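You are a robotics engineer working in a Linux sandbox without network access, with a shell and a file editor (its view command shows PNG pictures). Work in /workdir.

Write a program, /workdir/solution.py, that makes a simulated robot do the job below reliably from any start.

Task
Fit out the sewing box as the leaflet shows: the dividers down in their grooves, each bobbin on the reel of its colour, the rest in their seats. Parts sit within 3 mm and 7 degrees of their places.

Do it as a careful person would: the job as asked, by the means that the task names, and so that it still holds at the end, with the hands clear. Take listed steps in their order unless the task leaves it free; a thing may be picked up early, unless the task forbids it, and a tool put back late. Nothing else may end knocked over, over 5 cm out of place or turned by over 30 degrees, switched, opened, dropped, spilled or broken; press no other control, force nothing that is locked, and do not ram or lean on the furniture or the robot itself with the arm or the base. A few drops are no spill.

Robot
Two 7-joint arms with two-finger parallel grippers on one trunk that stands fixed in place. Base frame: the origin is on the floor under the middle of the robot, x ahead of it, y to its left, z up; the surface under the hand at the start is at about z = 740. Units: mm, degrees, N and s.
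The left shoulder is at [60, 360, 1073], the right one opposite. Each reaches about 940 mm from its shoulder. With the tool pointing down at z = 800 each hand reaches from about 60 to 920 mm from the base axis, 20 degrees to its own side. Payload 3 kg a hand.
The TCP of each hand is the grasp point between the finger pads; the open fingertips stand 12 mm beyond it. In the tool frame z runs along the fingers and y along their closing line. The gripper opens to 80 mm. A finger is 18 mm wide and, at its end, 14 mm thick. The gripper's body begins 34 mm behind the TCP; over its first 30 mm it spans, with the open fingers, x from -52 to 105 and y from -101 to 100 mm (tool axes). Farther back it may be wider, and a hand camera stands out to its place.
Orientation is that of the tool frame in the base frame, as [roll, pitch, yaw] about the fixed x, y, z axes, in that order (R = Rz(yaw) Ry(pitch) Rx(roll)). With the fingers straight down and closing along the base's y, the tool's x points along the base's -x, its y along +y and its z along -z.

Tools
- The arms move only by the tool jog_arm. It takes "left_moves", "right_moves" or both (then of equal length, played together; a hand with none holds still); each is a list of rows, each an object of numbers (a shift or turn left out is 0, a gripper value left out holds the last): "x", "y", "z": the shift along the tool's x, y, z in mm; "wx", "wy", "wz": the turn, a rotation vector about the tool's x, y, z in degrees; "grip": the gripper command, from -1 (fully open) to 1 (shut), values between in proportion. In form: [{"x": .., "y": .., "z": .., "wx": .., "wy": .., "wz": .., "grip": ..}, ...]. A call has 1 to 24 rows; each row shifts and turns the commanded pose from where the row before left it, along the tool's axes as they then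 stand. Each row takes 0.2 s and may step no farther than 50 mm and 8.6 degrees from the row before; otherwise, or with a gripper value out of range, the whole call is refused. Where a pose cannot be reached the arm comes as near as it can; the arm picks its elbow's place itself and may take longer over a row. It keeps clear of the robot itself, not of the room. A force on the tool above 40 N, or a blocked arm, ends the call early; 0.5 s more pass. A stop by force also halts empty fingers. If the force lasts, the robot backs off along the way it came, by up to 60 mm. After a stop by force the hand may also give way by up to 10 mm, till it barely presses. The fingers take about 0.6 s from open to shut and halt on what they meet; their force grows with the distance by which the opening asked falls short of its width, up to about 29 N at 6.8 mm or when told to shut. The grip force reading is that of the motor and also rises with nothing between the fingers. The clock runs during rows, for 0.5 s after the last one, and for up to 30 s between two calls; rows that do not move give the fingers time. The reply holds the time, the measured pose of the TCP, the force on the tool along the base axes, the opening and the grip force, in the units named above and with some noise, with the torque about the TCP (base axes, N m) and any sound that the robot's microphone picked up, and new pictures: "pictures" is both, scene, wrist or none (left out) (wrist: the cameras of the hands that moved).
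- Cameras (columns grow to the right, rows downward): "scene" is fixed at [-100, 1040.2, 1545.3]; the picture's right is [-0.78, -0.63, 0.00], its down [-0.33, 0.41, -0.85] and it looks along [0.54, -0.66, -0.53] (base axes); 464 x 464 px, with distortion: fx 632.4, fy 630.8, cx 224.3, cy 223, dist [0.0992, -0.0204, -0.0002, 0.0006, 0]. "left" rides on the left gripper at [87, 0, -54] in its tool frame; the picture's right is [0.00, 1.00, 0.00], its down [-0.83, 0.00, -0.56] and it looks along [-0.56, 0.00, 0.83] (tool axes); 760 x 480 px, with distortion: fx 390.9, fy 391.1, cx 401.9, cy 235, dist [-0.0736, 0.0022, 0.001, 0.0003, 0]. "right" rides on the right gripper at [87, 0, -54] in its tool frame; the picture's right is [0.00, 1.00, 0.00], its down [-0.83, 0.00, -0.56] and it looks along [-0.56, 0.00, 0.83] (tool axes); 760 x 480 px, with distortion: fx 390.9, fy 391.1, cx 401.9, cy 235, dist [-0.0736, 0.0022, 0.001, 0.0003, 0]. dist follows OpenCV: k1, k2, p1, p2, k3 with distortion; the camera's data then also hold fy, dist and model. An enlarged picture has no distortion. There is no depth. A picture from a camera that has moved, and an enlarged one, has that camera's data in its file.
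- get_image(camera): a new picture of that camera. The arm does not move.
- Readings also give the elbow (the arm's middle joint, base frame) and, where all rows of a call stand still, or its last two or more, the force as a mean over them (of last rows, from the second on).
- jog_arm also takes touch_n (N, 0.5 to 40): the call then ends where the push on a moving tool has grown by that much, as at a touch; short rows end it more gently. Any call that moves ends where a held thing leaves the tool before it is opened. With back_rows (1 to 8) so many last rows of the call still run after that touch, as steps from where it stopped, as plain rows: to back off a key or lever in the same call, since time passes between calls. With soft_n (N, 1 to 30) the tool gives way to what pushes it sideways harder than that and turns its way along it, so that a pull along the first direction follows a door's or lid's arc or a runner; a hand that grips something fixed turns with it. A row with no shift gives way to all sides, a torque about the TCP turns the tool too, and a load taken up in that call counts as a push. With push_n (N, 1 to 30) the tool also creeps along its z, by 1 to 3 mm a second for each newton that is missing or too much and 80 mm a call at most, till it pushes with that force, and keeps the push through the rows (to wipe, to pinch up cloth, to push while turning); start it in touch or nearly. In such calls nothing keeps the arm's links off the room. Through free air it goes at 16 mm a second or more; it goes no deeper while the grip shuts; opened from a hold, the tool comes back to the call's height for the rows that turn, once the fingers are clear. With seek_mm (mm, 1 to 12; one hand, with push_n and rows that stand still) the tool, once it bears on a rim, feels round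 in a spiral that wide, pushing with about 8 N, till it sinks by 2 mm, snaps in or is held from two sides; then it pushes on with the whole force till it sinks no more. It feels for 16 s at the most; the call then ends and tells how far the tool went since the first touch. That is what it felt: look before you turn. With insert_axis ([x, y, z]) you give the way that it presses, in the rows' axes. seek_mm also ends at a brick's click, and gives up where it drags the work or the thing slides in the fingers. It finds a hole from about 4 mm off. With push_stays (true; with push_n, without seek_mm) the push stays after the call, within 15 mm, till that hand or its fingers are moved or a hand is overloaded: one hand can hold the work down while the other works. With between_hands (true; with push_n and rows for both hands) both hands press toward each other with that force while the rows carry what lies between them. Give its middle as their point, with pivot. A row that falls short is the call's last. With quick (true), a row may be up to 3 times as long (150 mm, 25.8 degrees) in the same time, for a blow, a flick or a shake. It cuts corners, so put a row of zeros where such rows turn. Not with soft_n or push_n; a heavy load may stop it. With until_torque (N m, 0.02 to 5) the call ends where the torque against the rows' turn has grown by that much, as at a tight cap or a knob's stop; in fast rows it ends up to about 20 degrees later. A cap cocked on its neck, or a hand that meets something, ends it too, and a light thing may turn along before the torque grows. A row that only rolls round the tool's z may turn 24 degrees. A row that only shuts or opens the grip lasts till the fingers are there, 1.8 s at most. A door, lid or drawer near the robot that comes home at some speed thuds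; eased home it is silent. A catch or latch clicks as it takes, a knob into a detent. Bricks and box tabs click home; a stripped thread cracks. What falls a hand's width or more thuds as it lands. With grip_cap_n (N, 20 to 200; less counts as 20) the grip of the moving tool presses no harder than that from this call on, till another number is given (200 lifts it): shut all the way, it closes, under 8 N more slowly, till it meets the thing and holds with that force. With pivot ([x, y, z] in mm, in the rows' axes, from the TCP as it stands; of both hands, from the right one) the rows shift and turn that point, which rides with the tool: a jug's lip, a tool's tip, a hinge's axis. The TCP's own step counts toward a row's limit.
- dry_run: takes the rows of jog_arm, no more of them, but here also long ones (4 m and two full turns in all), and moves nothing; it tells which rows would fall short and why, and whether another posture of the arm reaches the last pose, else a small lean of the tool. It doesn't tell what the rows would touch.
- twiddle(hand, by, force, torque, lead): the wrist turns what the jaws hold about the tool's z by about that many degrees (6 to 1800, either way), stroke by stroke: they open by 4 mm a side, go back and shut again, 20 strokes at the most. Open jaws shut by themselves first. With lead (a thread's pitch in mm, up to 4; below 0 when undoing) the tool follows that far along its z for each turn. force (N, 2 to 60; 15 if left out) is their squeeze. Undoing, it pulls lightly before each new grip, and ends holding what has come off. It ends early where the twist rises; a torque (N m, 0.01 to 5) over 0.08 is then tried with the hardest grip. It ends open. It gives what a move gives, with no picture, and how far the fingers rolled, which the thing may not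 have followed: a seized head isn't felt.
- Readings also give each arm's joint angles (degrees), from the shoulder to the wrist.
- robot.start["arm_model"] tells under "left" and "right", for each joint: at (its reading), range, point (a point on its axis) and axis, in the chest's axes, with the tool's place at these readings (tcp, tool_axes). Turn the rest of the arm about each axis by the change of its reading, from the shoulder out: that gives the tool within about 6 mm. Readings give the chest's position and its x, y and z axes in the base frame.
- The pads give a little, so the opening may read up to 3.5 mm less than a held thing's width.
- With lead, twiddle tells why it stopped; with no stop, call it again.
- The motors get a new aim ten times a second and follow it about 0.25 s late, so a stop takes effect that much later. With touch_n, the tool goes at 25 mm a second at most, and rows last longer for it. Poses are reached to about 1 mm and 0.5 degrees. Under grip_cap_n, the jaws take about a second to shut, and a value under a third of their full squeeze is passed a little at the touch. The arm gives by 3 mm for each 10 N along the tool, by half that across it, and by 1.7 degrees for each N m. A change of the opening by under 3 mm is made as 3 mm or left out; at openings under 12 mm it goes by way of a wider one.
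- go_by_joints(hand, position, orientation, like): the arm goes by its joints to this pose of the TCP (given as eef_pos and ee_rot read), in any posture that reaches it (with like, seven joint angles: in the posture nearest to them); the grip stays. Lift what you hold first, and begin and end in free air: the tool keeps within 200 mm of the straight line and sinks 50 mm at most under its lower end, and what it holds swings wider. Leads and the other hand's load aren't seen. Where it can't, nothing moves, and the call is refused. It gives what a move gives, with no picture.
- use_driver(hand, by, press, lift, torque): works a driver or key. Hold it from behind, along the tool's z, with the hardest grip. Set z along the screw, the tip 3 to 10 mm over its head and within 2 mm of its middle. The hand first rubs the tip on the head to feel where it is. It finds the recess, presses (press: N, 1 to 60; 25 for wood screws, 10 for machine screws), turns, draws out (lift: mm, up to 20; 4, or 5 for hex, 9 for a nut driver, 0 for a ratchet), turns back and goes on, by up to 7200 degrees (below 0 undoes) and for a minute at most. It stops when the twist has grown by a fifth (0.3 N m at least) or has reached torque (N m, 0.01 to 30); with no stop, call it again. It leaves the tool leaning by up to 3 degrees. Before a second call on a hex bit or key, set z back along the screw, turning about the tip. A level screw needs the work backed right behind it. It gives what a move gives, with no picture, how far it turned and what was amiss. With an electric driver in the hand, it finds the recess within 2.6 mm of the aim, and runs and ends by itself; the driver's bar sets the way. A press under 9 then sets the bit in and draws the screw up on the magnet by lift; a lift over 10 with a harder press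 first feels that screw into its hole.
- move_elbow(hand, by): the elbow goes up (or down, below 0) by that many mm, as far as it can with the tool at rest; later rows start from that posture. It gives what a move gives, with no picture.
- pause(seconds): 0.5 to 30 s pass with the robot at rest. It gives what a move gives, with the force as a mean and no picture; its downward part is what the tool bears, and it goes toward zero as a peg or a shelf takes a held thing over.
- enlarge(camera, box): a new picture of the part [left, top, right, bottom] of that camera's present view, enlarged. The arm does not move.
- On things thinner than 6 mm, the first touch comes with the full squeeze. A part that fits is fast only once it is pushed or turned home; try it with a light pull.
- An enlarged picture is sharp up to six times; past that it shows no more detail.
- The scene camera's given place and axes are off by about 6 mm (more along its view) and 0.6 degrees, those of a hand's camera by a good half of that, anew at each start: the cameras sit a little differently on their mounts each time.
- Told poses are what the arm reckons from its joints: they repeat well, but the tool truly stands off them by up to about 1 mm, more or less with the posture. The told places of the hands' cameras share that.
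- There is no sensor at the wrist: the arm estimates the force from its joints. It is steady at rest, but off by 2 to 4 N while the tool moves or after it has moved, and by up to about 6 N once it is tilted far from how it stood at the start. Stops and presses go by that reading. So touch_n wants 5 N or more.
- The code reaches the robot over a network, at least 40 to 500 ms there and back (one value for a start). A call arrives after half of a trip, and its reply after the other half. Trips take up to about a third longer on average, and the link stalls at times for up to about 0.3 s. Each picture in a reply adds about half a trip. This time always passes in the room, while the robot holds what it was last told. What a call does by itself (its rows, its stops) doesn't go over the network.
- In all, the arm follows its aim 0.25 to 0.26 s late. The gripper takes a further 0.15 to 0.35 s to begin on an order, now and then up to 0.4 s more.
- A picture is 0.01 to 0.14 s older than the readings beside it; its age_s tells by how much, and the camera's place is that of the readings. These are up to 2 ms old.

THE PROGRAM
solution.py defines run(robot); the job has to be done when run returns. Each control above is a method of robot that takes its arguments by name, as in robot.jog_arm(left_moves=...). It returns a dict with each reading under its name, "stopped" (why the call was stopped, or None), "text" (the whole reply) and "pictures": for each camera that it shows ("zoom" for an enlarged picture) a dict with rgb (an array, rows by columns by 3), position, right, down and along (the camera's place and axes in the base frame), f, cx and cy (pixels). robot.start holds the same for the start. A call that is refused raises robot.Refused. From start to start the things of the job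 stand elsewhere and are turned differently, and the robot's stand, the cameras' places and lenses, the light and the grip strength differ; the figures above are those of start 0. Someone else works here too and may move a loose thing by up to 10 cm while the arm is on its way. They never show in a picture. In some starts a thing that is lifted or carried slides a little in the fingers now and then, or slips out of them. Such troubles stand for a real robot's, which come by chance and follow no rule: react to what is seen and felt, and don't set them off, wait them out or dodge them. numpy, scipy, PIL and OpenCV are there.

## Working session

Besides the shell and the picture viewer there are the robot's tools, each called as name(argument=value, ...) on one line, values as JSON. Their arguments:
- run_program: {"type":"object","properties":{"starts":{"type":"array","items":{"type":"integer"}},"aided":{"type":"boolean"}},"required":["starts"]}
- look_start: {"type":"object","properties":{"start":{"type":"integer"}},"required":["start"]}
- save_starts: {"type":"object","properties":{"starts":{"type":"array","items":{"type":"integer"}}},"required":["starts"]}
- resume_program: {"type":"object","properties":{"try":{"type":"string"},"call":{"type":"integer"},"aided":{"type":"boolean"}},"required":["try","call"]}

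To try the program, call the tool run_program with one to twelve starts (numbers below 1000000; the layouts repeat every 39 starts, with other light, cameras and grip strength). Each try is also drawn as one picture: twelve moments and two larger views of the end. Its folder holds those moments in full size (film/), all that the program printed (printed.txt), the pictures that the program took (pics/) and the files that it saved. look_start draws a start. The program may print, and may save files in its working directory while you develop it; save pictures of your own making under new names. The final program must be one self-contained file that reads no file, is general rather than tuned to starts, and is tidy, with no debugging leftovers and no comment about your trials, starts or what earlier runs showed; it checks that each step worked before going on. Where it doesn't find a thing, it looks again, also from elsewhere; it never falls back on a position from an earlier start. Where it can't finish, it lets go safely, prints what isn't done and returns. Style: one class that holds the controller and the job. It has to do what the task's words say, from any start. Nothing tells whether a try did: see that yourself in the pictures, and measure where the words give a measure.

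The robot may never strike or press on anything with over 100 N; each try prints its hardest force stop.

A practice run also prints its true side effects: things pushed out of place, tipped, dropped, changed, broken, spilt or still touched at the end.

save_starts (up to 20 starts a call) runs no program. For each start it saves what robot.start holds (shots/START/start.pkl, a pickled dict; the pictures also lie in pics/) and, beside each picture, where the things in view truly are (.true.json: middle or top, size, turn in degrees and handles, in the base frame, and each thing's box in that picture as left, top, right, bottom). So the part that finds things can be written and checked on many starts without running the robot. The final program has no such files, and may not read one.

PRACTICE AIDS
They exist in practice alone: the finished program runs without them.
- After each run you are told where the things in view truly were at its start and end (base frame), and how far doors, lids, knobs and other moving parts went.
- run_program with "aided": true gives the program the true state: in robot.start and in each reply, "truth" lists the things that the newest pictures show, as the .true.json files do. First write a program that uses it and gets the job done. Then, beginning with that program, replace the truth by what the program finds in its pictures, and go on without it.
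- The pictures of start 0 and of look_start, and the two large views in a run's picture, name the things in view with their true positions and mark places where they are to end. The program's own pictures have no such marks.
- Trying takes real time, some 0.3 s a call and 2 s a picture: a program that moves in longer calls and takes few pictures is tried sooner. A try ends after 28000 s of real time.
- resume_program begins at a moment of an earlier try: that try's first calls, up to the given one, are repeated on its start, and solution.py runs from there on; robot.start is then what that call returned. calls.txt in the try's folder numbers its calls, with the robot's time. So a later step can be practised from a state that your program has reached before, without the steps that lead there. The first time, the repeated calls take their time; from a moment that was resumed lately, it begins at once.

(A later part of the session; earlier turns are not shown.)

```bash
cd /workdir && wc -l src/*.py && cat src/a_head.py
```

```text
  190 src/a_head.py
  527 src/b_see.py
  392 src/c_move.py
  418 src/d_job.py
 1527 total
"""Fit out the sewing box in the leaflet's order: dividers, reels, bobbins, then the rest.

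Units are mm and degrees. A hand's pose is [x, y, z, yaw, pitch, roll], with the fingers
straight down at zero angles. A thing's frame is a 4 x 4 matrix with its origin in the middle
of its foot and its z pointing up.
"""
from contextlib import suppress
from itertools import product
from types import SimpleNamespace

import cv2
import numpy as np
from scipy.spatial import KDTree
from scipy.spatial.transform import Rotation

TABLE = 740.0
UP = np.array([0.0, 0.0, 1.0])
DOWN = np.diag([-1.0, 1.0, -1.0])
MAP_LOW, MAP_HIGH, MAP_STEP = np.array([220.0, -520.0]), np.array([1130.0, 760.0]), 2.5
STEEPNESS = 1.75

# The arms, and the hand as blocks (x from, x to, y from, y to, lowest z) in the tool frame.
SHOULDER = {"left": np.array([60.0, 360.0, 1073.0]), "right": np.array([60.0, -360.0, 1073.0])}
TWIST = {"left": (-195, 105), "right": (-105, 195)}
PARK = {"left": (400, 520, 1050, 0, 0, 0), "right": (400, -420, 1050, 0, 0, 0)}
LONGEST_STRETCH = 715.0
FINGERTIP = 12.0
HANDOVER = (480, 60, 920)
HAND_BLOCKS = ((-21, 21, 0, 102, -34), (-33, 33, 0, 102, -52), (-53, 0, 0, 18, -44),
               (0, 106, 0, 15, -34), (-55, 55, 0, 55, -95))
FINGER_BLOCKS = ((-9, 9, 0, 14, 12), (-10, 10, 0, 17, -4), (-10, 10, 0, 20, -7.5),
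                 (-11, 11, 0, 23.5, -11), (-11, 11, 0, 27, -15))
PAD_EDGES = (((8.96, 1, 10.1), (8.96, 9.47, 10.1)), ((8.96, 9.47, 10.1), (9.29, 9.34, -5.5)),
             ((9.29, 8, -5.5), (-7.65, 8, -5.5)), ((-7.65, 8, -5.5), (-7.65, 1, -5.5)))

# Each colour is a stretch of (log R/G, log B/G), counted from the colour of the table.
COLOURS = {
    "table": ((-0.02, 0.03), (0.03, -0.03)), "pale": ((0.13, -0.13), (0.23, -0.26)),
    "wood": ((0.33, -0.40), (0.47, -0.65)), "walnut": ((0.42, -0.28), (0.57, -0.48)),
    "red": ((0.70, -0.10), (1.40, -0.17)), "pink": ((0.45, 0.07), (0.60, 0.07)),
    "purple": ((0.22, 0.25), (0.55, 0.75)), "blue": ((-0.13, 0.14), (-0.35, 0.20)),
    "teal": ((-0.30, -0.13), (-1.00, -0.14)), "green": ((-0.10, -0.38), (-0.50, -0.75)),
    "yellow": ((0.26, -0.65), (0.33, -1.45)),
}
LABEL = {name: index for index, name in enumerate(COLOURS)}

# The box, in its own frame.
BOX_OUTER, BOX_INNER, BOX_ROUNDING = (140, 85), (131, 76), 1.0
BOX_UNDERSIDE, BOX_FLOOR, BOX_TOP = 1.8, 12.0, 37.8
PIN_X = {"red": -109, "yellow": -68, "green": -20, "blue": 68, "purple": 109}
PIN_Y, PIN_RADIUS, PIN_TOP = 40, 2.5, 68
HOLDERS = {  # x, y, outer radius, top
    "needle tube": (21, 40, 11.5, 28), "thimble": (88, -39, 6.5, 28),
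    "pincushion": (0, -39, 29, 18), "tape measure": (-88, -39, 26, 18),
}
DIVIDER_THICKNESS, DIVIDER_HEIGHT, GROOVE_X, NOTCH_WIDTH = 4.0, 26.0, 45.0, 4.6
RACK_SLOT, RACK_TOP = 6.0, 15.0

# Round parts: the visible profile as (radius, height, colour up to here), the width between
# the pads, and the height of the TCP over the foot.
REEL = ((13.5, 0), (13.5, 2), (12.5, 2), (12.5, 38), (13.5, 38), (13.5, 40)), 27, 37
BOBBIN = ((10.3, 0), (10.3, 1.2), (9.6, 1.2), (9.6, 10.5), (10.3, 10.5), (10.3, 11.7)), 21, 14.5
OTHERS = {
    "thimble": (((10.4, 0, "pale"), (8, 21.6, "pale"), (5, 22.7, "pale"), (2, 23.2, "pale")), 19, 19),
    "needle tube": (((7, 0, "pink"), (8, 1, "pink"), (8, 44, "pink"), (8.7, 44, "pale"),
                     (8.7, 60.5, "pale"), (4.5, 64, "pale")), 18, 53),
    "pincushion": (((25, 0, "wood"), (25, 13, "wood"), (23, 15, "red"), (26.5, 22, "red"),
                    (27, 29, "red"), (24, 36, "red"), (17, 41, "red"), (8, 43.5, "red")), 54, 34),
    "tape measure": (((20, 0, "teal"), (22, 2, "teal"), (22, 18, "teal"), (20, 20, "teal")), 44, 22),
}


class SewingBoxJob:
    """The controller and the job."""

    def __init__(self, robot):
        self.robot = robot
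        self.troubles = (RuntimeError, robot.Refused)
        self.read = dict(robot.start)
        self.aim = {hand: np.zeros(6) for hand in SHOULDER}
        self.aim = {hand: self.measured(hand) for hand in SHOULDER}
        self.told_mount, self.mount, self.table_colour = {}, {}, {}
        for hand in SHOULDER:
            camera = self.camera_frame(robot.start["pictures"][hand])
            self.told_mount[hand] = np.linalg.inv(self.tool(self.aim[hand])) @ camera
            self.mount[hand] = self.told_mount[hand]
        self.palette = self.make_palette()
        self.parts = self.make_parts()
        self.box = None
        self.table = self.room = None
        self.held = None
        self.clutter = np.zeros((0, 3))
        self.mishaps = {hand: [] for hand in SHOULDER}

    # ---------------------------------------------------------------- geometry

    @staticmethod
    def frame(origin, angles=(0, 0, 0)):
        out = np.eye(4)
        out[:3, :3] = Rotation.from_euler("ZYX", angles, degrees=True).as_matrix()
        out[:3, 3] = origin
        return out

    def tool(self, pose):
        out = self.frame(pose[:3], pose[3:])
        out[:3, :3] = out[:3, :3] @ DOWN
        return out

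    @staticmethod
    def carry(frame, points):
        return np.asarray(points, float) @ frame[:3, :3].T + frame[:3, 3]

    @staticmethod
    def nudged(frame, step, axes=np.eye(3), pivot=(0, 0, 0)):
        """The frame shifted along the axes by step[:3] and turned about them by step[3:],
        round a point of its own."""
        out = frame.copy()
        out[:3, :3] = cv2.Rodrigues(np.radians(axes @ step[3:]))[0] @ frame[:3, :3]
        out[:3, 3] += axes @ step[:3] + (frame - out)[:3, :3] @ pivot
        return out

    def turned(self, part, frame, turn):
        """The part's frame after a turn about its middle and its own axes."""
        return self.nudged(frame, np.r_[0, 0, 0, turn], frame[:3, :3], part.middle)

    @staticmethod
    def angles(axes):
        return Rotation.from_matrix(axes[:3, :3]).as_euler("ZYX", degrees=True)

    @staticmethod
    def tilt(frame):
        return np.degrees(np.arccos(np.clip(frame[2, 2], -1, 1)))

    @staticmethod
    def heading(vector):
        return np.degrees(np.arctan2(vector[1], vector[0]))

    @staticmethod
    def ring(x, y, radius, z, count=36):
        angle = np.linspace(0, 2 * np.pi, count, endpoint=False)
        return np.c_[x + radius * np.cos(angle), y + radius * np.sin(angle), np.full(count, z)]

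    # ---------------------------------------------------------------- the parts

    def make_parts(self):
        """All parts in the leaflet's order, each with its seat in the box's frame."""
        parts = [self.make_divider("long divider", 268.6, 0, 0),
                 self.make_divider("first short divider", 158.6, -GROOVE_X, 90),
                 self.make_divider("second short divider", 158.6, GROOVE_X, 90)]
        for kind, (profile, width, hold), level in (("reel", REEL, 0), ("bobbin", BOBBIN, 40)):
            for colour, x in PIN_X.items():
                painted = [(*corner, colour) for corner in profile]
                parts.append(self.make_round(f"{colour} {kind}", painted, width, hold,
                                             (x, PIN_Y, BOX_FLOOR + level), PIN_TOP))
        for name, (profile, width, hold) in OTHERS.items():
            x, y, _, top = HOLDERS[name]
            parts.append(self.make_round(name, profile, width, hold, (x, y, BOX_FLOOR), top))
        return parts

    def make_divider(self, name, length, x, yaw):
        half = np.array([length, DIVIDER_THICKNESS, DIVIDER_HEIGHT]) / 2
        points, normals = [], []
        for axis, sign in product(range(3), (1, -1)):
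            steps = [np.linspace(-size, size, int(size) + 1) for size in half]
            steps[axis] = [sign * half[axis]]
            points += product(*steps)
            normals += [sign * np.eye(3)[axis]] * (len(points) - len(normals))
        hull = list(product(np.linspace(-half[0], half[0], 60), (-half[1], half[1]), (0, half[2], 2 * half[2])))
        return SimpleNamespace(
            name=name, round=False, steel=False, length=length, long=x == 0, middle=UP * half[2],
            points=np.array(points) + UP * half[2], normals=np.array(normals), hull=np.array(hull),
            labels=np.full(len(points), LABEL["wood"]), width=DIVIDER_THICKNESS, hold=24, entry=BOX_TOP,
            seat=self.frame((x, 0, BOX_FLOOR), (yaw, 0, 0)), frame=None, done=False)

    def make_round(self, name, profile, width, hold, seat, entry):
        corners = [(0, *profile[0][1:]), *profile, (0, *profile[-1][1:])]
        points, normals, labels = [], [], []
        for low, high in zip(corners, corners[1:]):
            rise = np.subtract(high[:2], low[:2])
            count = int(np.linalg.norm(rise) / 1.5) + 2
            for radius, z in np.linspace(low[:2], high[:2], count):
                points.append(self.ring(0, 0, radius, z, 72))
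                normals.append(self.ring(0, 0, rise[1], -rise[0], 72) * radius / count)
                labels += [LABEL[high[2]]] * 72
        points = np.vstack(points)
        return SimpleNamespace(
            name=name, round=True, steel=name == "thimble", either_way=entry == PIN_TOP, middle=UP * profile[-1][1] / 2,
            points=points, normals=np.vstack(normals), hull=points[::7], labels=np.array(labels),
            colour=LABEL[profile[len(profile) // 2 - 1][2]], width=width, hold=hold, entry=entry,
            seat=self.frame(seat), frame=None, done=False)
```

```bash
cd /workdir && cat src/c_move.py
```

```text
    # ---------------------------------------------------------------- moving

    def measured(self, hand):
        """The hand's pose as read, with its yaw counted on from the aim."""
        tool = Rotation.from_euler("xyz", self.read[hand + "_ee_rot"], degrees=True).as_matrix()
        angles = self.angles(tool @ DOWN)
        angles[0] += 360 * round((self.aim[hand][3] - angles[0]) / 360)
        return np.r_[self.read[hand + "_eef_pos"], angles]

    def load(self, hand):
        return self.held if self.held and self.held.hand == hand else None

    def held_frame(self):
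        return self.tool(self.measured(self.held.hand)) @ self.held.grasp

    @staticmethod
    def raised(pose, by):
        return pose + np.r_[0, 0, by, 0, 0, 0]

    @staticmethod
    def between(start, end, pace=45):
        """The poses after the start on a straight way to the end, one for each row."""
        change = end - start
        count = max(np.linalg.norm(change[:3]) / pace, np.abs(change[3:]).sum() / 8.4)
        return list(np.linspace(start, end, int(count) + 2)[1:])

    def jog(self, hand, poses, opening=None, look=False, pressing=False, **options):
        """Run through the poses. Returns whether the hand got to the last one."""
        while poses:
            batch, poses = poses[:24], poses[24:]
            rows = []
            for start, end in zip([self.aim[hand]] + batch, batch):
                step = np.linalg.inv(self.tool(start)) @ self.tool(end)
                turn = Rotation.from_matrix(step[:3, :3]).as_rotvec(degrees=True)
                rows.append(dict(zip(("x", "y", "z", "wx", "wy", "wz"), np.r_[step[:3, 3], turn].tolist())))
            if opening is not None:
                rows[0]["grip"] = float(np.clip(1 - opening / 40, -1, 1))
            if look and not poses:
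                options["pictures"] = "wrist"
            self.read.update(self.robot.jog_arm(**{hand + "_moves": rows}, **options))
            self.aim[hand] = batch[-1]
            error = self.measured(hand) - self.aim[hand]
            arrived = not self.read["stopped"] and np.abs(error).max() < 8
            if not (arrived and pressing):
                self.aim[hand] = self.aim[hand] + error * (0.25 if arrived and np.abs(error).max() < 1.5 else 1)
            if self.load(hand) and self.read[hand + "_width"] < max(self.held.width - 7, 0.6):
                self.held.part.frame = self.frame(np.r_[self.aim[hand][:2], TABLE - 50])
                self.held = None
                raise RuntimeError("it slipped out of the fingers")
            if not arrived:
                return False
        return True

    def go(self, hand, *legs, **options):
        """Go through free air, with a short halt after each leg: a pose or a list of poses."""
        poses = [self.aim[hand]]
        for leg in legs:
            for pose in np.atleast_2d(leg):
                poses += self.between(poses[-1], pose)
            poses.append(poses[-1])
        if not self.jog(hand, poses[1:], **options):
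            self.mishaps[hand].append(poses[-1])
            raise RuntimeError(f"the {hand} hand did not get through: {self.read['stopped'] or 'it fell short'}")

    def feel(self, hand, pose, pace, force):
        """Go toward the pose until the hand meets something. Returns whether it did."""
        return not self.jog(hand, self.between(self.aim[hand], pose, pace), touch_n=force)

    def travel(self, hand, goal, **options):
        """Rise, cross over everything and come down at the goal; an idle hand waits aside."""
        other = "left" if hand == "right" else "right"
        if not self.load(other) and np.abs(self.aim[other] - PARK[other]).max() > 20 and np.any(goal != PARK[hand]):
            self.travel(other, np.array(PARK[other], float))
        start = self.aim[hand]
        legs = []
        if np.linalg.norm((goal - start)[:2]) > 15 or np.abs(goal - start)[3:].max() > 6:
            load = self.load(hand)
            hanging = 12
            if load:
                lowest = min(self.carry(self.tool(pose) @ load.grasp, load.part.hull)[:, 2].min() - pose[2] for pose in (start, goal))
                hanging = max(hanging, (3 if load.part.round else 10) - lowest)
            obstacles = self.obstacles(load and load.part)
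            for z in TABLE + PIN_TOP + hanging + np.arange(12, 300, 20):
                ends = [self.raised(pose, max(z - pose[2], 0)) for pose in (start, goal)]
                legs = [ends[0], [self.drawn_in(hand, pose) for pose in self.between(*ends, 35)] + ends[1:]]
                if all(self.clearance(pose, 80, obstacles) > 12 for pose in legs[1]):
                    break
        self.go(hand, *legs, goal, **options)

    def untwist(self):
        """Bring an arm that has worked itself into an odd posture back to a plain one, aside."""
        for hand in SHOULDER:
            if abs(self.read[hand + "_joint angles"][2]) > 60:
                with suppress(RuntimeError):
                    self.travel(hand, np.array(PARK[hand], float))
                self.jog(hand, self.between(self.aim[hand], self.raised(self.aim[hand], PARK[hand][2] - self.aim[hand][2])))
                self.read.update(self.robot.go_by_joints(hand=hand, position=PARK[hand][:3], orientation=(180, 0, 180),
                                                         like=self.robot.start[hand + "_joint angles"]))
                self.aim[hand] = np.array(PARK[hand], float)
                self.aim[hand] = self.measured(hand)

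    def level_pose(self, hand, pose):
        """The nearest pose in easy reach that has the fingers straight down."""
        return self.drawn_in(hand, pose * (1, 1, 1, 1, 0, 0))

    def drawn_in(self, hand, pose):
        """The pose, moved toward the shoulder until it is in easy reach."""
        inward = (SHOULDER[hand] - pose[:3]) * [1, 1, 0]
        while self.spare_reach(hand, pose) < 12:
            pose = pose + np.r_[3 * inward / np.linalg.norm(inward), 0, 0, 0]
        return pose

    def look(self, hand, pose, **options):
        self.travel(hand, pose, look=True, **options)
        return self.make_view(hand, self.read["pictures"][hand])

    def look_at(self, hand, target, distance, slant=25, turn=0):
        """A view of the target from the shoulder's side, more slanted where the reach is short."""
        yaw = self.heading(target - SHOULDER[hand]) + turn
        ahead = np.degrees(np.arccos(self.mount[hand][2, 2]))
        for slant in (slant, slant + 10, slant + 20):
            pose = self.view_pose(hand, target, distance, yaw, ahead - slant)
            if self.spare_reach(hand, pose) > -60:
                break
        pose = self.drawn_in(hand, pose)
        obstacles = self.obstacles()
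        while self.clearance(pose, 80, obstacles) < 25 and pose[2] < TABLE + 400:
            pose = self.raised(pose, 20)
        return self.look(hand, pose, opening=None if self.load(hand) else 80)

    def view_pose(self, hand, target, distance, yaw, pitch):
        pose = np.array([0, 0, 0, yaw, pitch, 0], float)
        pose[:3] = target - self.carry(self.tool(pose) @ self.mount[hand], UP * distance)
        return pose

    def grip(self, hand, opening):
        self.jog(hand, [self.aim[hand]], opening=opening, pressing=True)
        return self.read[hand + "_width"]

    # ---------------------------------------------------------------- planning

    def wrist(self, hand, pose):
        """Where the centre of the arm's wrist is at the pose."""
        along = self.tool(pose)[:3, 2]
        arm = pose[:3] - 207 * along - SHOULDER[hand]
        across = arm - along * (arm @ along)
        return SHOULDER[hand] + arm - 88 * across / np.linalg.norm(across)

    def spare_reach(self, hand, pose):
        return LONGEST_STRETCH - np.linalg.norm(self.wrist(hand, pose) - SHOULDER[hand])

    def yaws(self, hand, point, step, along=None):
        """The yaws that the wrist can turn to at the point, in steps from the box's direction
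        or from another."""
        first = self.heading((self.box if along is None else along)[:, 0])
        low, high = self.heading(point - SHOULDER[hand]) + TWIST[hand]
        return first + step * np.arange(np.ceil((low - first) / step), (high - first) / step)

    def obstacles(self, without=None, near=None):
        """Points on all that the hand has to keep clear of."""
        clouds = [self.clutter]
        clouds += [self.carry(part.frame, part.hull) for part in self.parts
                   if part.frame is not None and part is not without]
        if self.box is not None:
            fittings = [self.ring(x, y, radius - less, top) for x, y, radius, top in HOLDERS.values() for less in (0, 3)]
            fittings += [self.ring(x, PIN_Y, PIN_RADIUS, PIN_TOP - z, 6) for x in PIN_X.values() for z in range(0, 50, 12)]
            for half, z in product((BOX_OUTER, BOX_INNER), (BOX_TOP, 26, 14)):
                corners = np.c_[np.array([(1, 1), (-1, 1), (-1, -1), (1, -1)]) * half, np.full(4, z)]
                fittings += map(np.linspace, corners, np.roll(corners, 1, 0), (40, 70, 40, 70))
            clouds.append(self.carry(self.box, np.vstack(fittings)))
        cloud = np.vstack(clouds)
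        return cloud if near is None else cloud[np.linalg.norm(cloud[:, :2] - near[:2], axis=1) < 320]

    def clearance(self, pose, opening, obstacles):
        """The least gap between the hand and the obstacles or the table; below 0 they overlap.
        With two openings, all counts that the fingers sweep between them."""
        tool = self.tool(pose)
        x, y, z = ((obstacles - pose[:3]) @ tool[:3, :3]).T
        blocks = np.vstack([HAND_BLOCKS, np.add(FINGER_BLOCKS, [0, 0, np.min(opening) / 2, np.max(opening) / 2, 0])])
        x0, x1, y0, y1, bottom = blocks.T[..., None]
        out = np.array([np.maximum(x0 - x, x - x1), np.maximum(np.where(y0, y0, -y1) - abs(y), abs(y) - y1), z - bottom])
        gaps = np.linalg.norm(np.maximum(out, 0), axis=0) + np.minimum(out.max(axis=0), 0)
        rise = tool[2, :3]
        lowest = pose[2] + np.minimum(x0 * rise[0], x1 * rise[0]) - y1 * abs(rise[1]) + bottom * rise[2]
        return min(gaps.min(initial=99), 3 * (lowest.min() - TABLE))

    def leeway(self, hand, pose, opening, obstacles):
        """The hand's clearance at the pose. It counts for less where the arm can barely reach
        the pose and rise from it, where the wrist comes near something or the arm near the
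        trunk, and where something has gone wrong for this hand before."""
        spare = min(self.spare_reach(hand, pose), self.spare_reach(hand, self.raised(pose, 90)))
        if spare <= 0:
            return -np.inf
        wrist = self.wrist(hand, pose)
        wrist_room = np.linalg.norm(obstacles - wrist, axis=1).min(initial=wrist[2] - TABLE)
        trunk_room = np.linalg.norm(np.linspace(SHOULDER[hand], pose[:3], 20)[:, :2], axis=1).min()
        mishaps = sum(1 if abs(pose[3] - other[3]) < 25 else 0.4 for other in self.mishaps[hand]
                      if np.linalg.norm((pose - other)[:2]) < 30)
        return min(self.clearance(pose, opening, obstacles), 1 + spare / 3, (wrist_room - 65) / 10,
                   (trunk_room - 220) / 5, 2 / mishaps if mishaps else np.inf)

    def pose_for(self, part, grasp, target, yaw):
        """The pose near the yaw that brings the part, lying in the tool as the grasp says, to
        the target. A round part may be turned any way about its axis, a divider end for end."""
        if part.round:
            axis = DOWN @ grasp[:3, 2]
            angles = np.r_[yaw, np.degrees([-np.arcsin(axis[0]), np.arctan2(axis[1], axis[2])])]
            return np.r_[target[:3, 3] - self.carry(self.tool(np.r_[0, 0, 0, angles]), grasp[:3, 3]), angles]
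        wanted = self.tool(np.array([0, 0, 0, yaw, 0, 0]))
        tool = max((target @ self.frame(0, (flip, 0, 0)) @ np.linalg.inv(grasp) for flip in (0, 180)),
                   key=lambda tool: np.sum(tool[:3, :3] * wanted[:3, :3] * [1, 1, 9]))
        own, pitch, _ = self.angles(tool[:3, :3] @ DOWN)
        return np.r_[tool[:3, 3], own + 360 * round((yaw - own) / 360), pitch, 0]

    def plan(self, hand, part, grasp, target, opening, enough, step=5):
        """The best pose in reach for the part at the target, and its clearance."""
        obstacles = self.obstacles(part, near=target[:3, 3])
        outward = self.heading(target[:3, 3] - SHOULDER[hand])
        best = (-np.inf, -np.inf, None)
        for yaw in self.yaws(hand, target[:3, 3], *((step,) if part.round else (180, target))):
            pose = self.pose_for(part, grasp, target, yaw)
            gap = self.leeway(hand, pose, opening, obstacles)
            merit = min(gap, enough) - abs(yaw - outward) / 200
            if merit > best[0] and abs(pose[3] - yaw) < 45:
                best = (merit, gap, pose)
        return best[1:]

    @staticmethod
    def headroom(pitch):
        """How high over the ground the TCP has to stay for the fingertips to keep off it."""
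        return 2.5 + FINGERTIP * np.cos(np.radians(pitch)) + 9 * abs(np.sin(np.radians(pitch)))

    def plain_grasp(self, part, pitch=0):
        """The grasp from above on a part that stands; a short divider is held off its middle."""
        lift = max(part.hold, self.headroom(pitch))
        aside = 5 * (pitch > 40) if part.round else 0 if part.long else -20
        return np.linalg.inv(self.tool(np.array([aside, 0, lift, 0, pitch, 0])))

    def end_grasp(self, part):
        """The grasp by its edges on the end of a divider that lies flat."""
        return np.linalg.inv(self.tool(np.array([min(part.length / 2 - 11, 95), -11, DIVIDER_HEIGHT / 2, 0, 0, 90])))

    def opening_for(self, part, grasp):
        if part.round:
            return 14 + part.width + 2 * abs(grasp[1, 3])
        return 14 + np.ptp(self.carry(grasp, part.hull)[:, 1])

    def plan_standing(self, part):
        """The hand, pose and grasp for a part that stands: upright if it can be, and by a hand
        that can also seat it if there is one. Where the hand has no room right over a round
        part, it stays to one side, and one finger sweeps the part in."""
        best = (-np.inf, None)
        ways = product((0, 1, -1), (0, 10, 20, 30, 38, 46)) if part.round else [(0, 0)]
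        for (side, pitch), hand in product(ways, SHOULDER):
            cost = pitch / 10 + 4 * abs(side) + np.linalg.norm(part.frame[:3, 3] - SHOULDER[hand]) / 2000
            if 5 - cost <= best[0]:
                continue
            centred = self.plain_grasp(part, pitch)
            grasp = self.frame((0, side * (64 - part.width) / 2, 0)) @ centred
            gap, pose = self.plan(hand, part, grasp, part.frame, (part.width, self.opening_for(part, grasp)), 7, 10)
            if gap > 0 and min(gap, 5) - cost > best[0]:
                direct = self.plan(hand, part, centred, self.box @ part.seat, part.width + 5, 4, 10)[0] > 0.5
                merit = min(gap, 5) - cost - 1.5 * (not direct)
                if merit > best[0] and (direct or part.round):
                    best = (merit, (hand, pose, grasp))
        return best[1]

    def plan_flat(self, part, frame):
        """The right hand's hold on the end of a divider that lies flat on the table."""
        gap, pose = self.plan("right", part, self.end_grasp(part), frame, DIVIDER_HEIGHT + 14, 7)
        return ("right", pose, self.end_grasp(part)) if gap > 0 else None

    def plan_passing(self, part):
        """The left hand's hold on a divider that the right hand holds up."""
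        return "left", self.pose_for(part, self.plain_grasp(part), part.frame, 0), self.plain_grasp(part)

    def round_rescues(self, part, hand):
        """Poses that lift a fallen round part, by its sides or its ends, each with its cost and
        the width between the pads. Those cost least from which it can be stood up at once."""
        hull, height = self.carry(part.frame, part.hull), 2 * part.middle[2]
        frames = [part.frame] + [self.turned(part, part.frame, (180, 0, 0))] * part.either_way
        for frame, yaw in product(frames, self.yaws(hand, part.frame[:3, 3], 10)):
            level = self.frame(0, (yaw, 0, 0))[:3, :3]
            ahead, aside, up = frame[:3, 2] @ level
            endwise, width = abs(aside) > 0.93, max(np.ptp(hull @ level[:, 1]), part.width * (abs(aside) < 0.35))
            if abs(aside) > 0.35 and not endwise or width > 68:
                continue
            anchor = self.carry(frame, UP * max(height / 2, min(part.hold, height - 9) * (not endwise)))
            axis = self.carry(frame, np.arange(1, height)[:, None] * UP)
            for pitch, forward, back in product(range(-40, 41, 10), (0, 6, -6), (0, 8, 13)):
                axes = self.frame(0, (yaw, pitch, 0))[:3, :3]
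                point = anchor + axes @ (forward, 0, back)
                point[2] = max(point[2], hull[:, 2].min() + self.headroom(pitch), hull[:, 2].max() - 26)
                if np.sum(np.all(np.abs(((axis - point) @ axes)[:, ::2] + (0, 2)) < 8, axis=1)) > 1:
                    righted = pitch + np.degrees(np.arctan2(-ahead, up)) + 360 * (up < -0.9 and ahead > 0)
                    cost = 7 if endwise else 4 * abs(aside) + abs(righted - np.clip(righted, -20, 55)) / 14
                    yield cost + abs(pitch) / 30 + (abs(forward) + back) / 7, np.r_[point, yaw, pitch, 0], width

    def divider_rescues(self, part, hand):
        """Poses that lift a fallen divider, by its faces or its edges, with cost and width."""
        frame, middle = part.frame, self.carry(part.frame, part.middle)
        for yaw, along in product(self.yaws(hand, middle, 180, frame),
                                  np.arange(15 - part.length / 2, part.length / 2 - 14, 8)):
            angles = yaw, -np.degrees(np.arcsin(frame[2, 0])) * np.sign(np.cos(np.radians(yaw - self.heading(frame[:, 0])))), 0
            axes = self.frame(0, angles)[:3, :3]
            across, rise = np.abs(frame[:3, 2] @ axes[:, 1:]) * DIVIDER_HEIGHT / 2
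            point = middle + along * frame[:3, 0]
            if across > 7.5:
                tip = np.maximum(point + (11 - rise) * axes[:, 2], (0, -np.inf, TABLE + 13))
                yield abs(along) / 50 + rise / 4, np.r_[tip, angles], 2 * across + 2
            if rise > 7.5:
                yield abs(along) / 50 + across / 4, np.r_[point + (rise - 2) * axes[:, 2], angles], 2 * across + 4

    def plan_rescue(self, part):
        """The hand, pose and opening of the best hold on a fallen part, or None."""
        obstacles = self.obstacles(part, near=part.frame[:3, 3] if part.round else None)
        rescues = self.round_rescues if part.round else self.divider_rescues
        options = [(cost + (12 - slack) / 3 + np.linalg.norm(pose[:3] - SHOULDER[hand]) / 2000, hand, pose, width, slack)
                   for hand in SHOULDER for cost, pose, width in rescues(part, hand) for slack in (12, 5)]
        best = (-np.inf, None)
        for cost, hand, pose, width, slack in sorted(options, key=lambda option: option[0]):
            gap = 5
            for by in (1, 20):
                if gap > 0 and gap - cost > best[0]:
                    gap = min(gap, self.leeway(hand, self.raised(pose, by), (width - 2, width + slack), obstacles))
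            if gap > 0 and gap - cost > best[0]:
                best = (gap - cost, (hand, pose, width + slack))
        return best[1]

    def plan_drag(self, part):
        """The hand, pose and shift with which shut fingertips slide a part into the open."""
        obstacles = self.obstacles(part, near=part.frame[:3, 3] if part.round else None)
        points = self.carry(part.frame, part.hull)
        nearest = KDTree(obstacles[obstacles[:, 2] > points[:, 2].min() + 3, :2])

        def room(shift):
            gaps = [nearest.query((points + share * shift)[:, :2])[0] for share in np.linspace(0.1, 1, 10)]
            return np.mean(np.minimum(np.min(gaps, axis=1), 30)) - 50 * np.mean(np.less(gaps, 3))

        shift = max(np.vstack([self.ring(0, 0, distance, 0, 24) for distance in (15, 45)]), key=room)
        top = self.carry(part.frame, part.middle)
        top[2] = FINGERTIP + points[np.linalg.norm((points - top)[:, :2], axis=1) < 16, 2].max()
        options = []
        for hand, offset in product(SHOULDER, np.vstack([self.ring(0, 0, 4, 0, 8), self.ring(0, 0, 9, 0, 8)])):
            for yaw in self.yaws(hand, top, 15):
                poses = [np.r_[top + offset + share * shift, yaw, 0, 0] for share in (0, 0.5, 1)]
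                gap = min(self.leeway(hand, pose, 0, obstacles) for pose in poses)
                options.append((min(gap, 3) - np.linalg.norm(offset) / 5 - abs(yaw) / 400, hand, poses[0], shift))
        merit, *plan = max(options, key=lambda option: option[0])
        if merit < -4:
            raise RuntimeError("no hand can get at it")
        return plan

    def resting_leans(self):
        """The hand's pitch and roll in which to let go of the held part on the table, each with
        its cost: a round part upright, a divider flat or else so that it falls flat."""
        part, grasp = self.held.part, self.held.grasp
        if not part.round:
            return [(0, (np.degrees(np.arctan(grasp[2, 0] / grasp[0, 0])), 0 if self.held.width > 12 else 22))]
        axis = DOWN @ grasp[:3, 2]
        upright = np.degrees(np.arctan2(-axis[0], axis[2])) * (abs(axis[1]) < 0.7)
        return [(0.375 * abs(goal - pitch), (pitch, 0)) for goal in upright + np.arange(-360, 361, 180 * (2 - part.either_way))
                for pitch in np.clip(goal, -20, (72, 64, 56, 48)) if -120 <= goal <= 240]

    def plan_rest(self):
        """The pose in which to let go of the held part on a bare spot, and its frame then."""
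        part, hand, grasp = self.held.part, self.held.hand, self.held.grasp
        obstacles = self.obstacles(part)
        nearest = KDTree(obstacles[:, :2])
        cells = self.map_cells(TABLE)[::8, ::8][self.room[::8, ::8] > 45]
        cells = cells[nearest.query(cells[:, :2])[0] > 50]
        detour = np.linalg.norm(cells - self.aim[hand][:3], axis=1) + 0.5 * np.linalg.norm(cells - self.box[:3, 3], axis=1)
        for cell in cells[np.argsort(detour)]:
            if any(self.spare_reach(taker, np.r_[cell + 15 * UP, 0, 0, 0]) < 40 for taker in ("left", "right")[:2 - part.round]):
                continue
            for yaw in sorted(self.yaws(hand, cell, 15), key=lambda yaw: abs(yaw - self.aim[hand][3])):
                options = []
                for cost, lean in self.resting_leans():
                    points = self.carry(self.tool(np.r_[0, 0, 0, yaw, lean]) @ grasp, part.hull)
                    pose = np.r_[cell - np.r_[points.mean(axis=0)[:2], points[:, 2].min()], yaw, lean]
                    drop = max(0, 0.5 - self.clearance(pose, self.held.width + 8, obstacles[:0]) / 3)
                    options.append((cost + drop, self.raised(pose, drop)))
                pose = min(options, key=lambda option: option[0])[1]
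                frame, outward = self.tool(pose) @ grasp, (cell - SHOULDER[hand])[:2]
                points = self.carry(frame, part.hull)[:, :2]
                if (self.tool(pose)[:2, 2] @ outward < 0.6 * np.linalg.norm(outward)
                        and self.sample(self.room.T, (points - MAP_LOW) / MAP_STEP).min() > 15 and nearest.query(points)[0].min() > 22
                        and self.leeway(hand, self.raised(pose, 2), self.held.width + 10, obstacles) > 5
                        and (part.round or self.held.width < 12 or self.plan_flat(part, frame))):
                    return pose, frame
        raise RuntimeError("there is no room to set it down")
```

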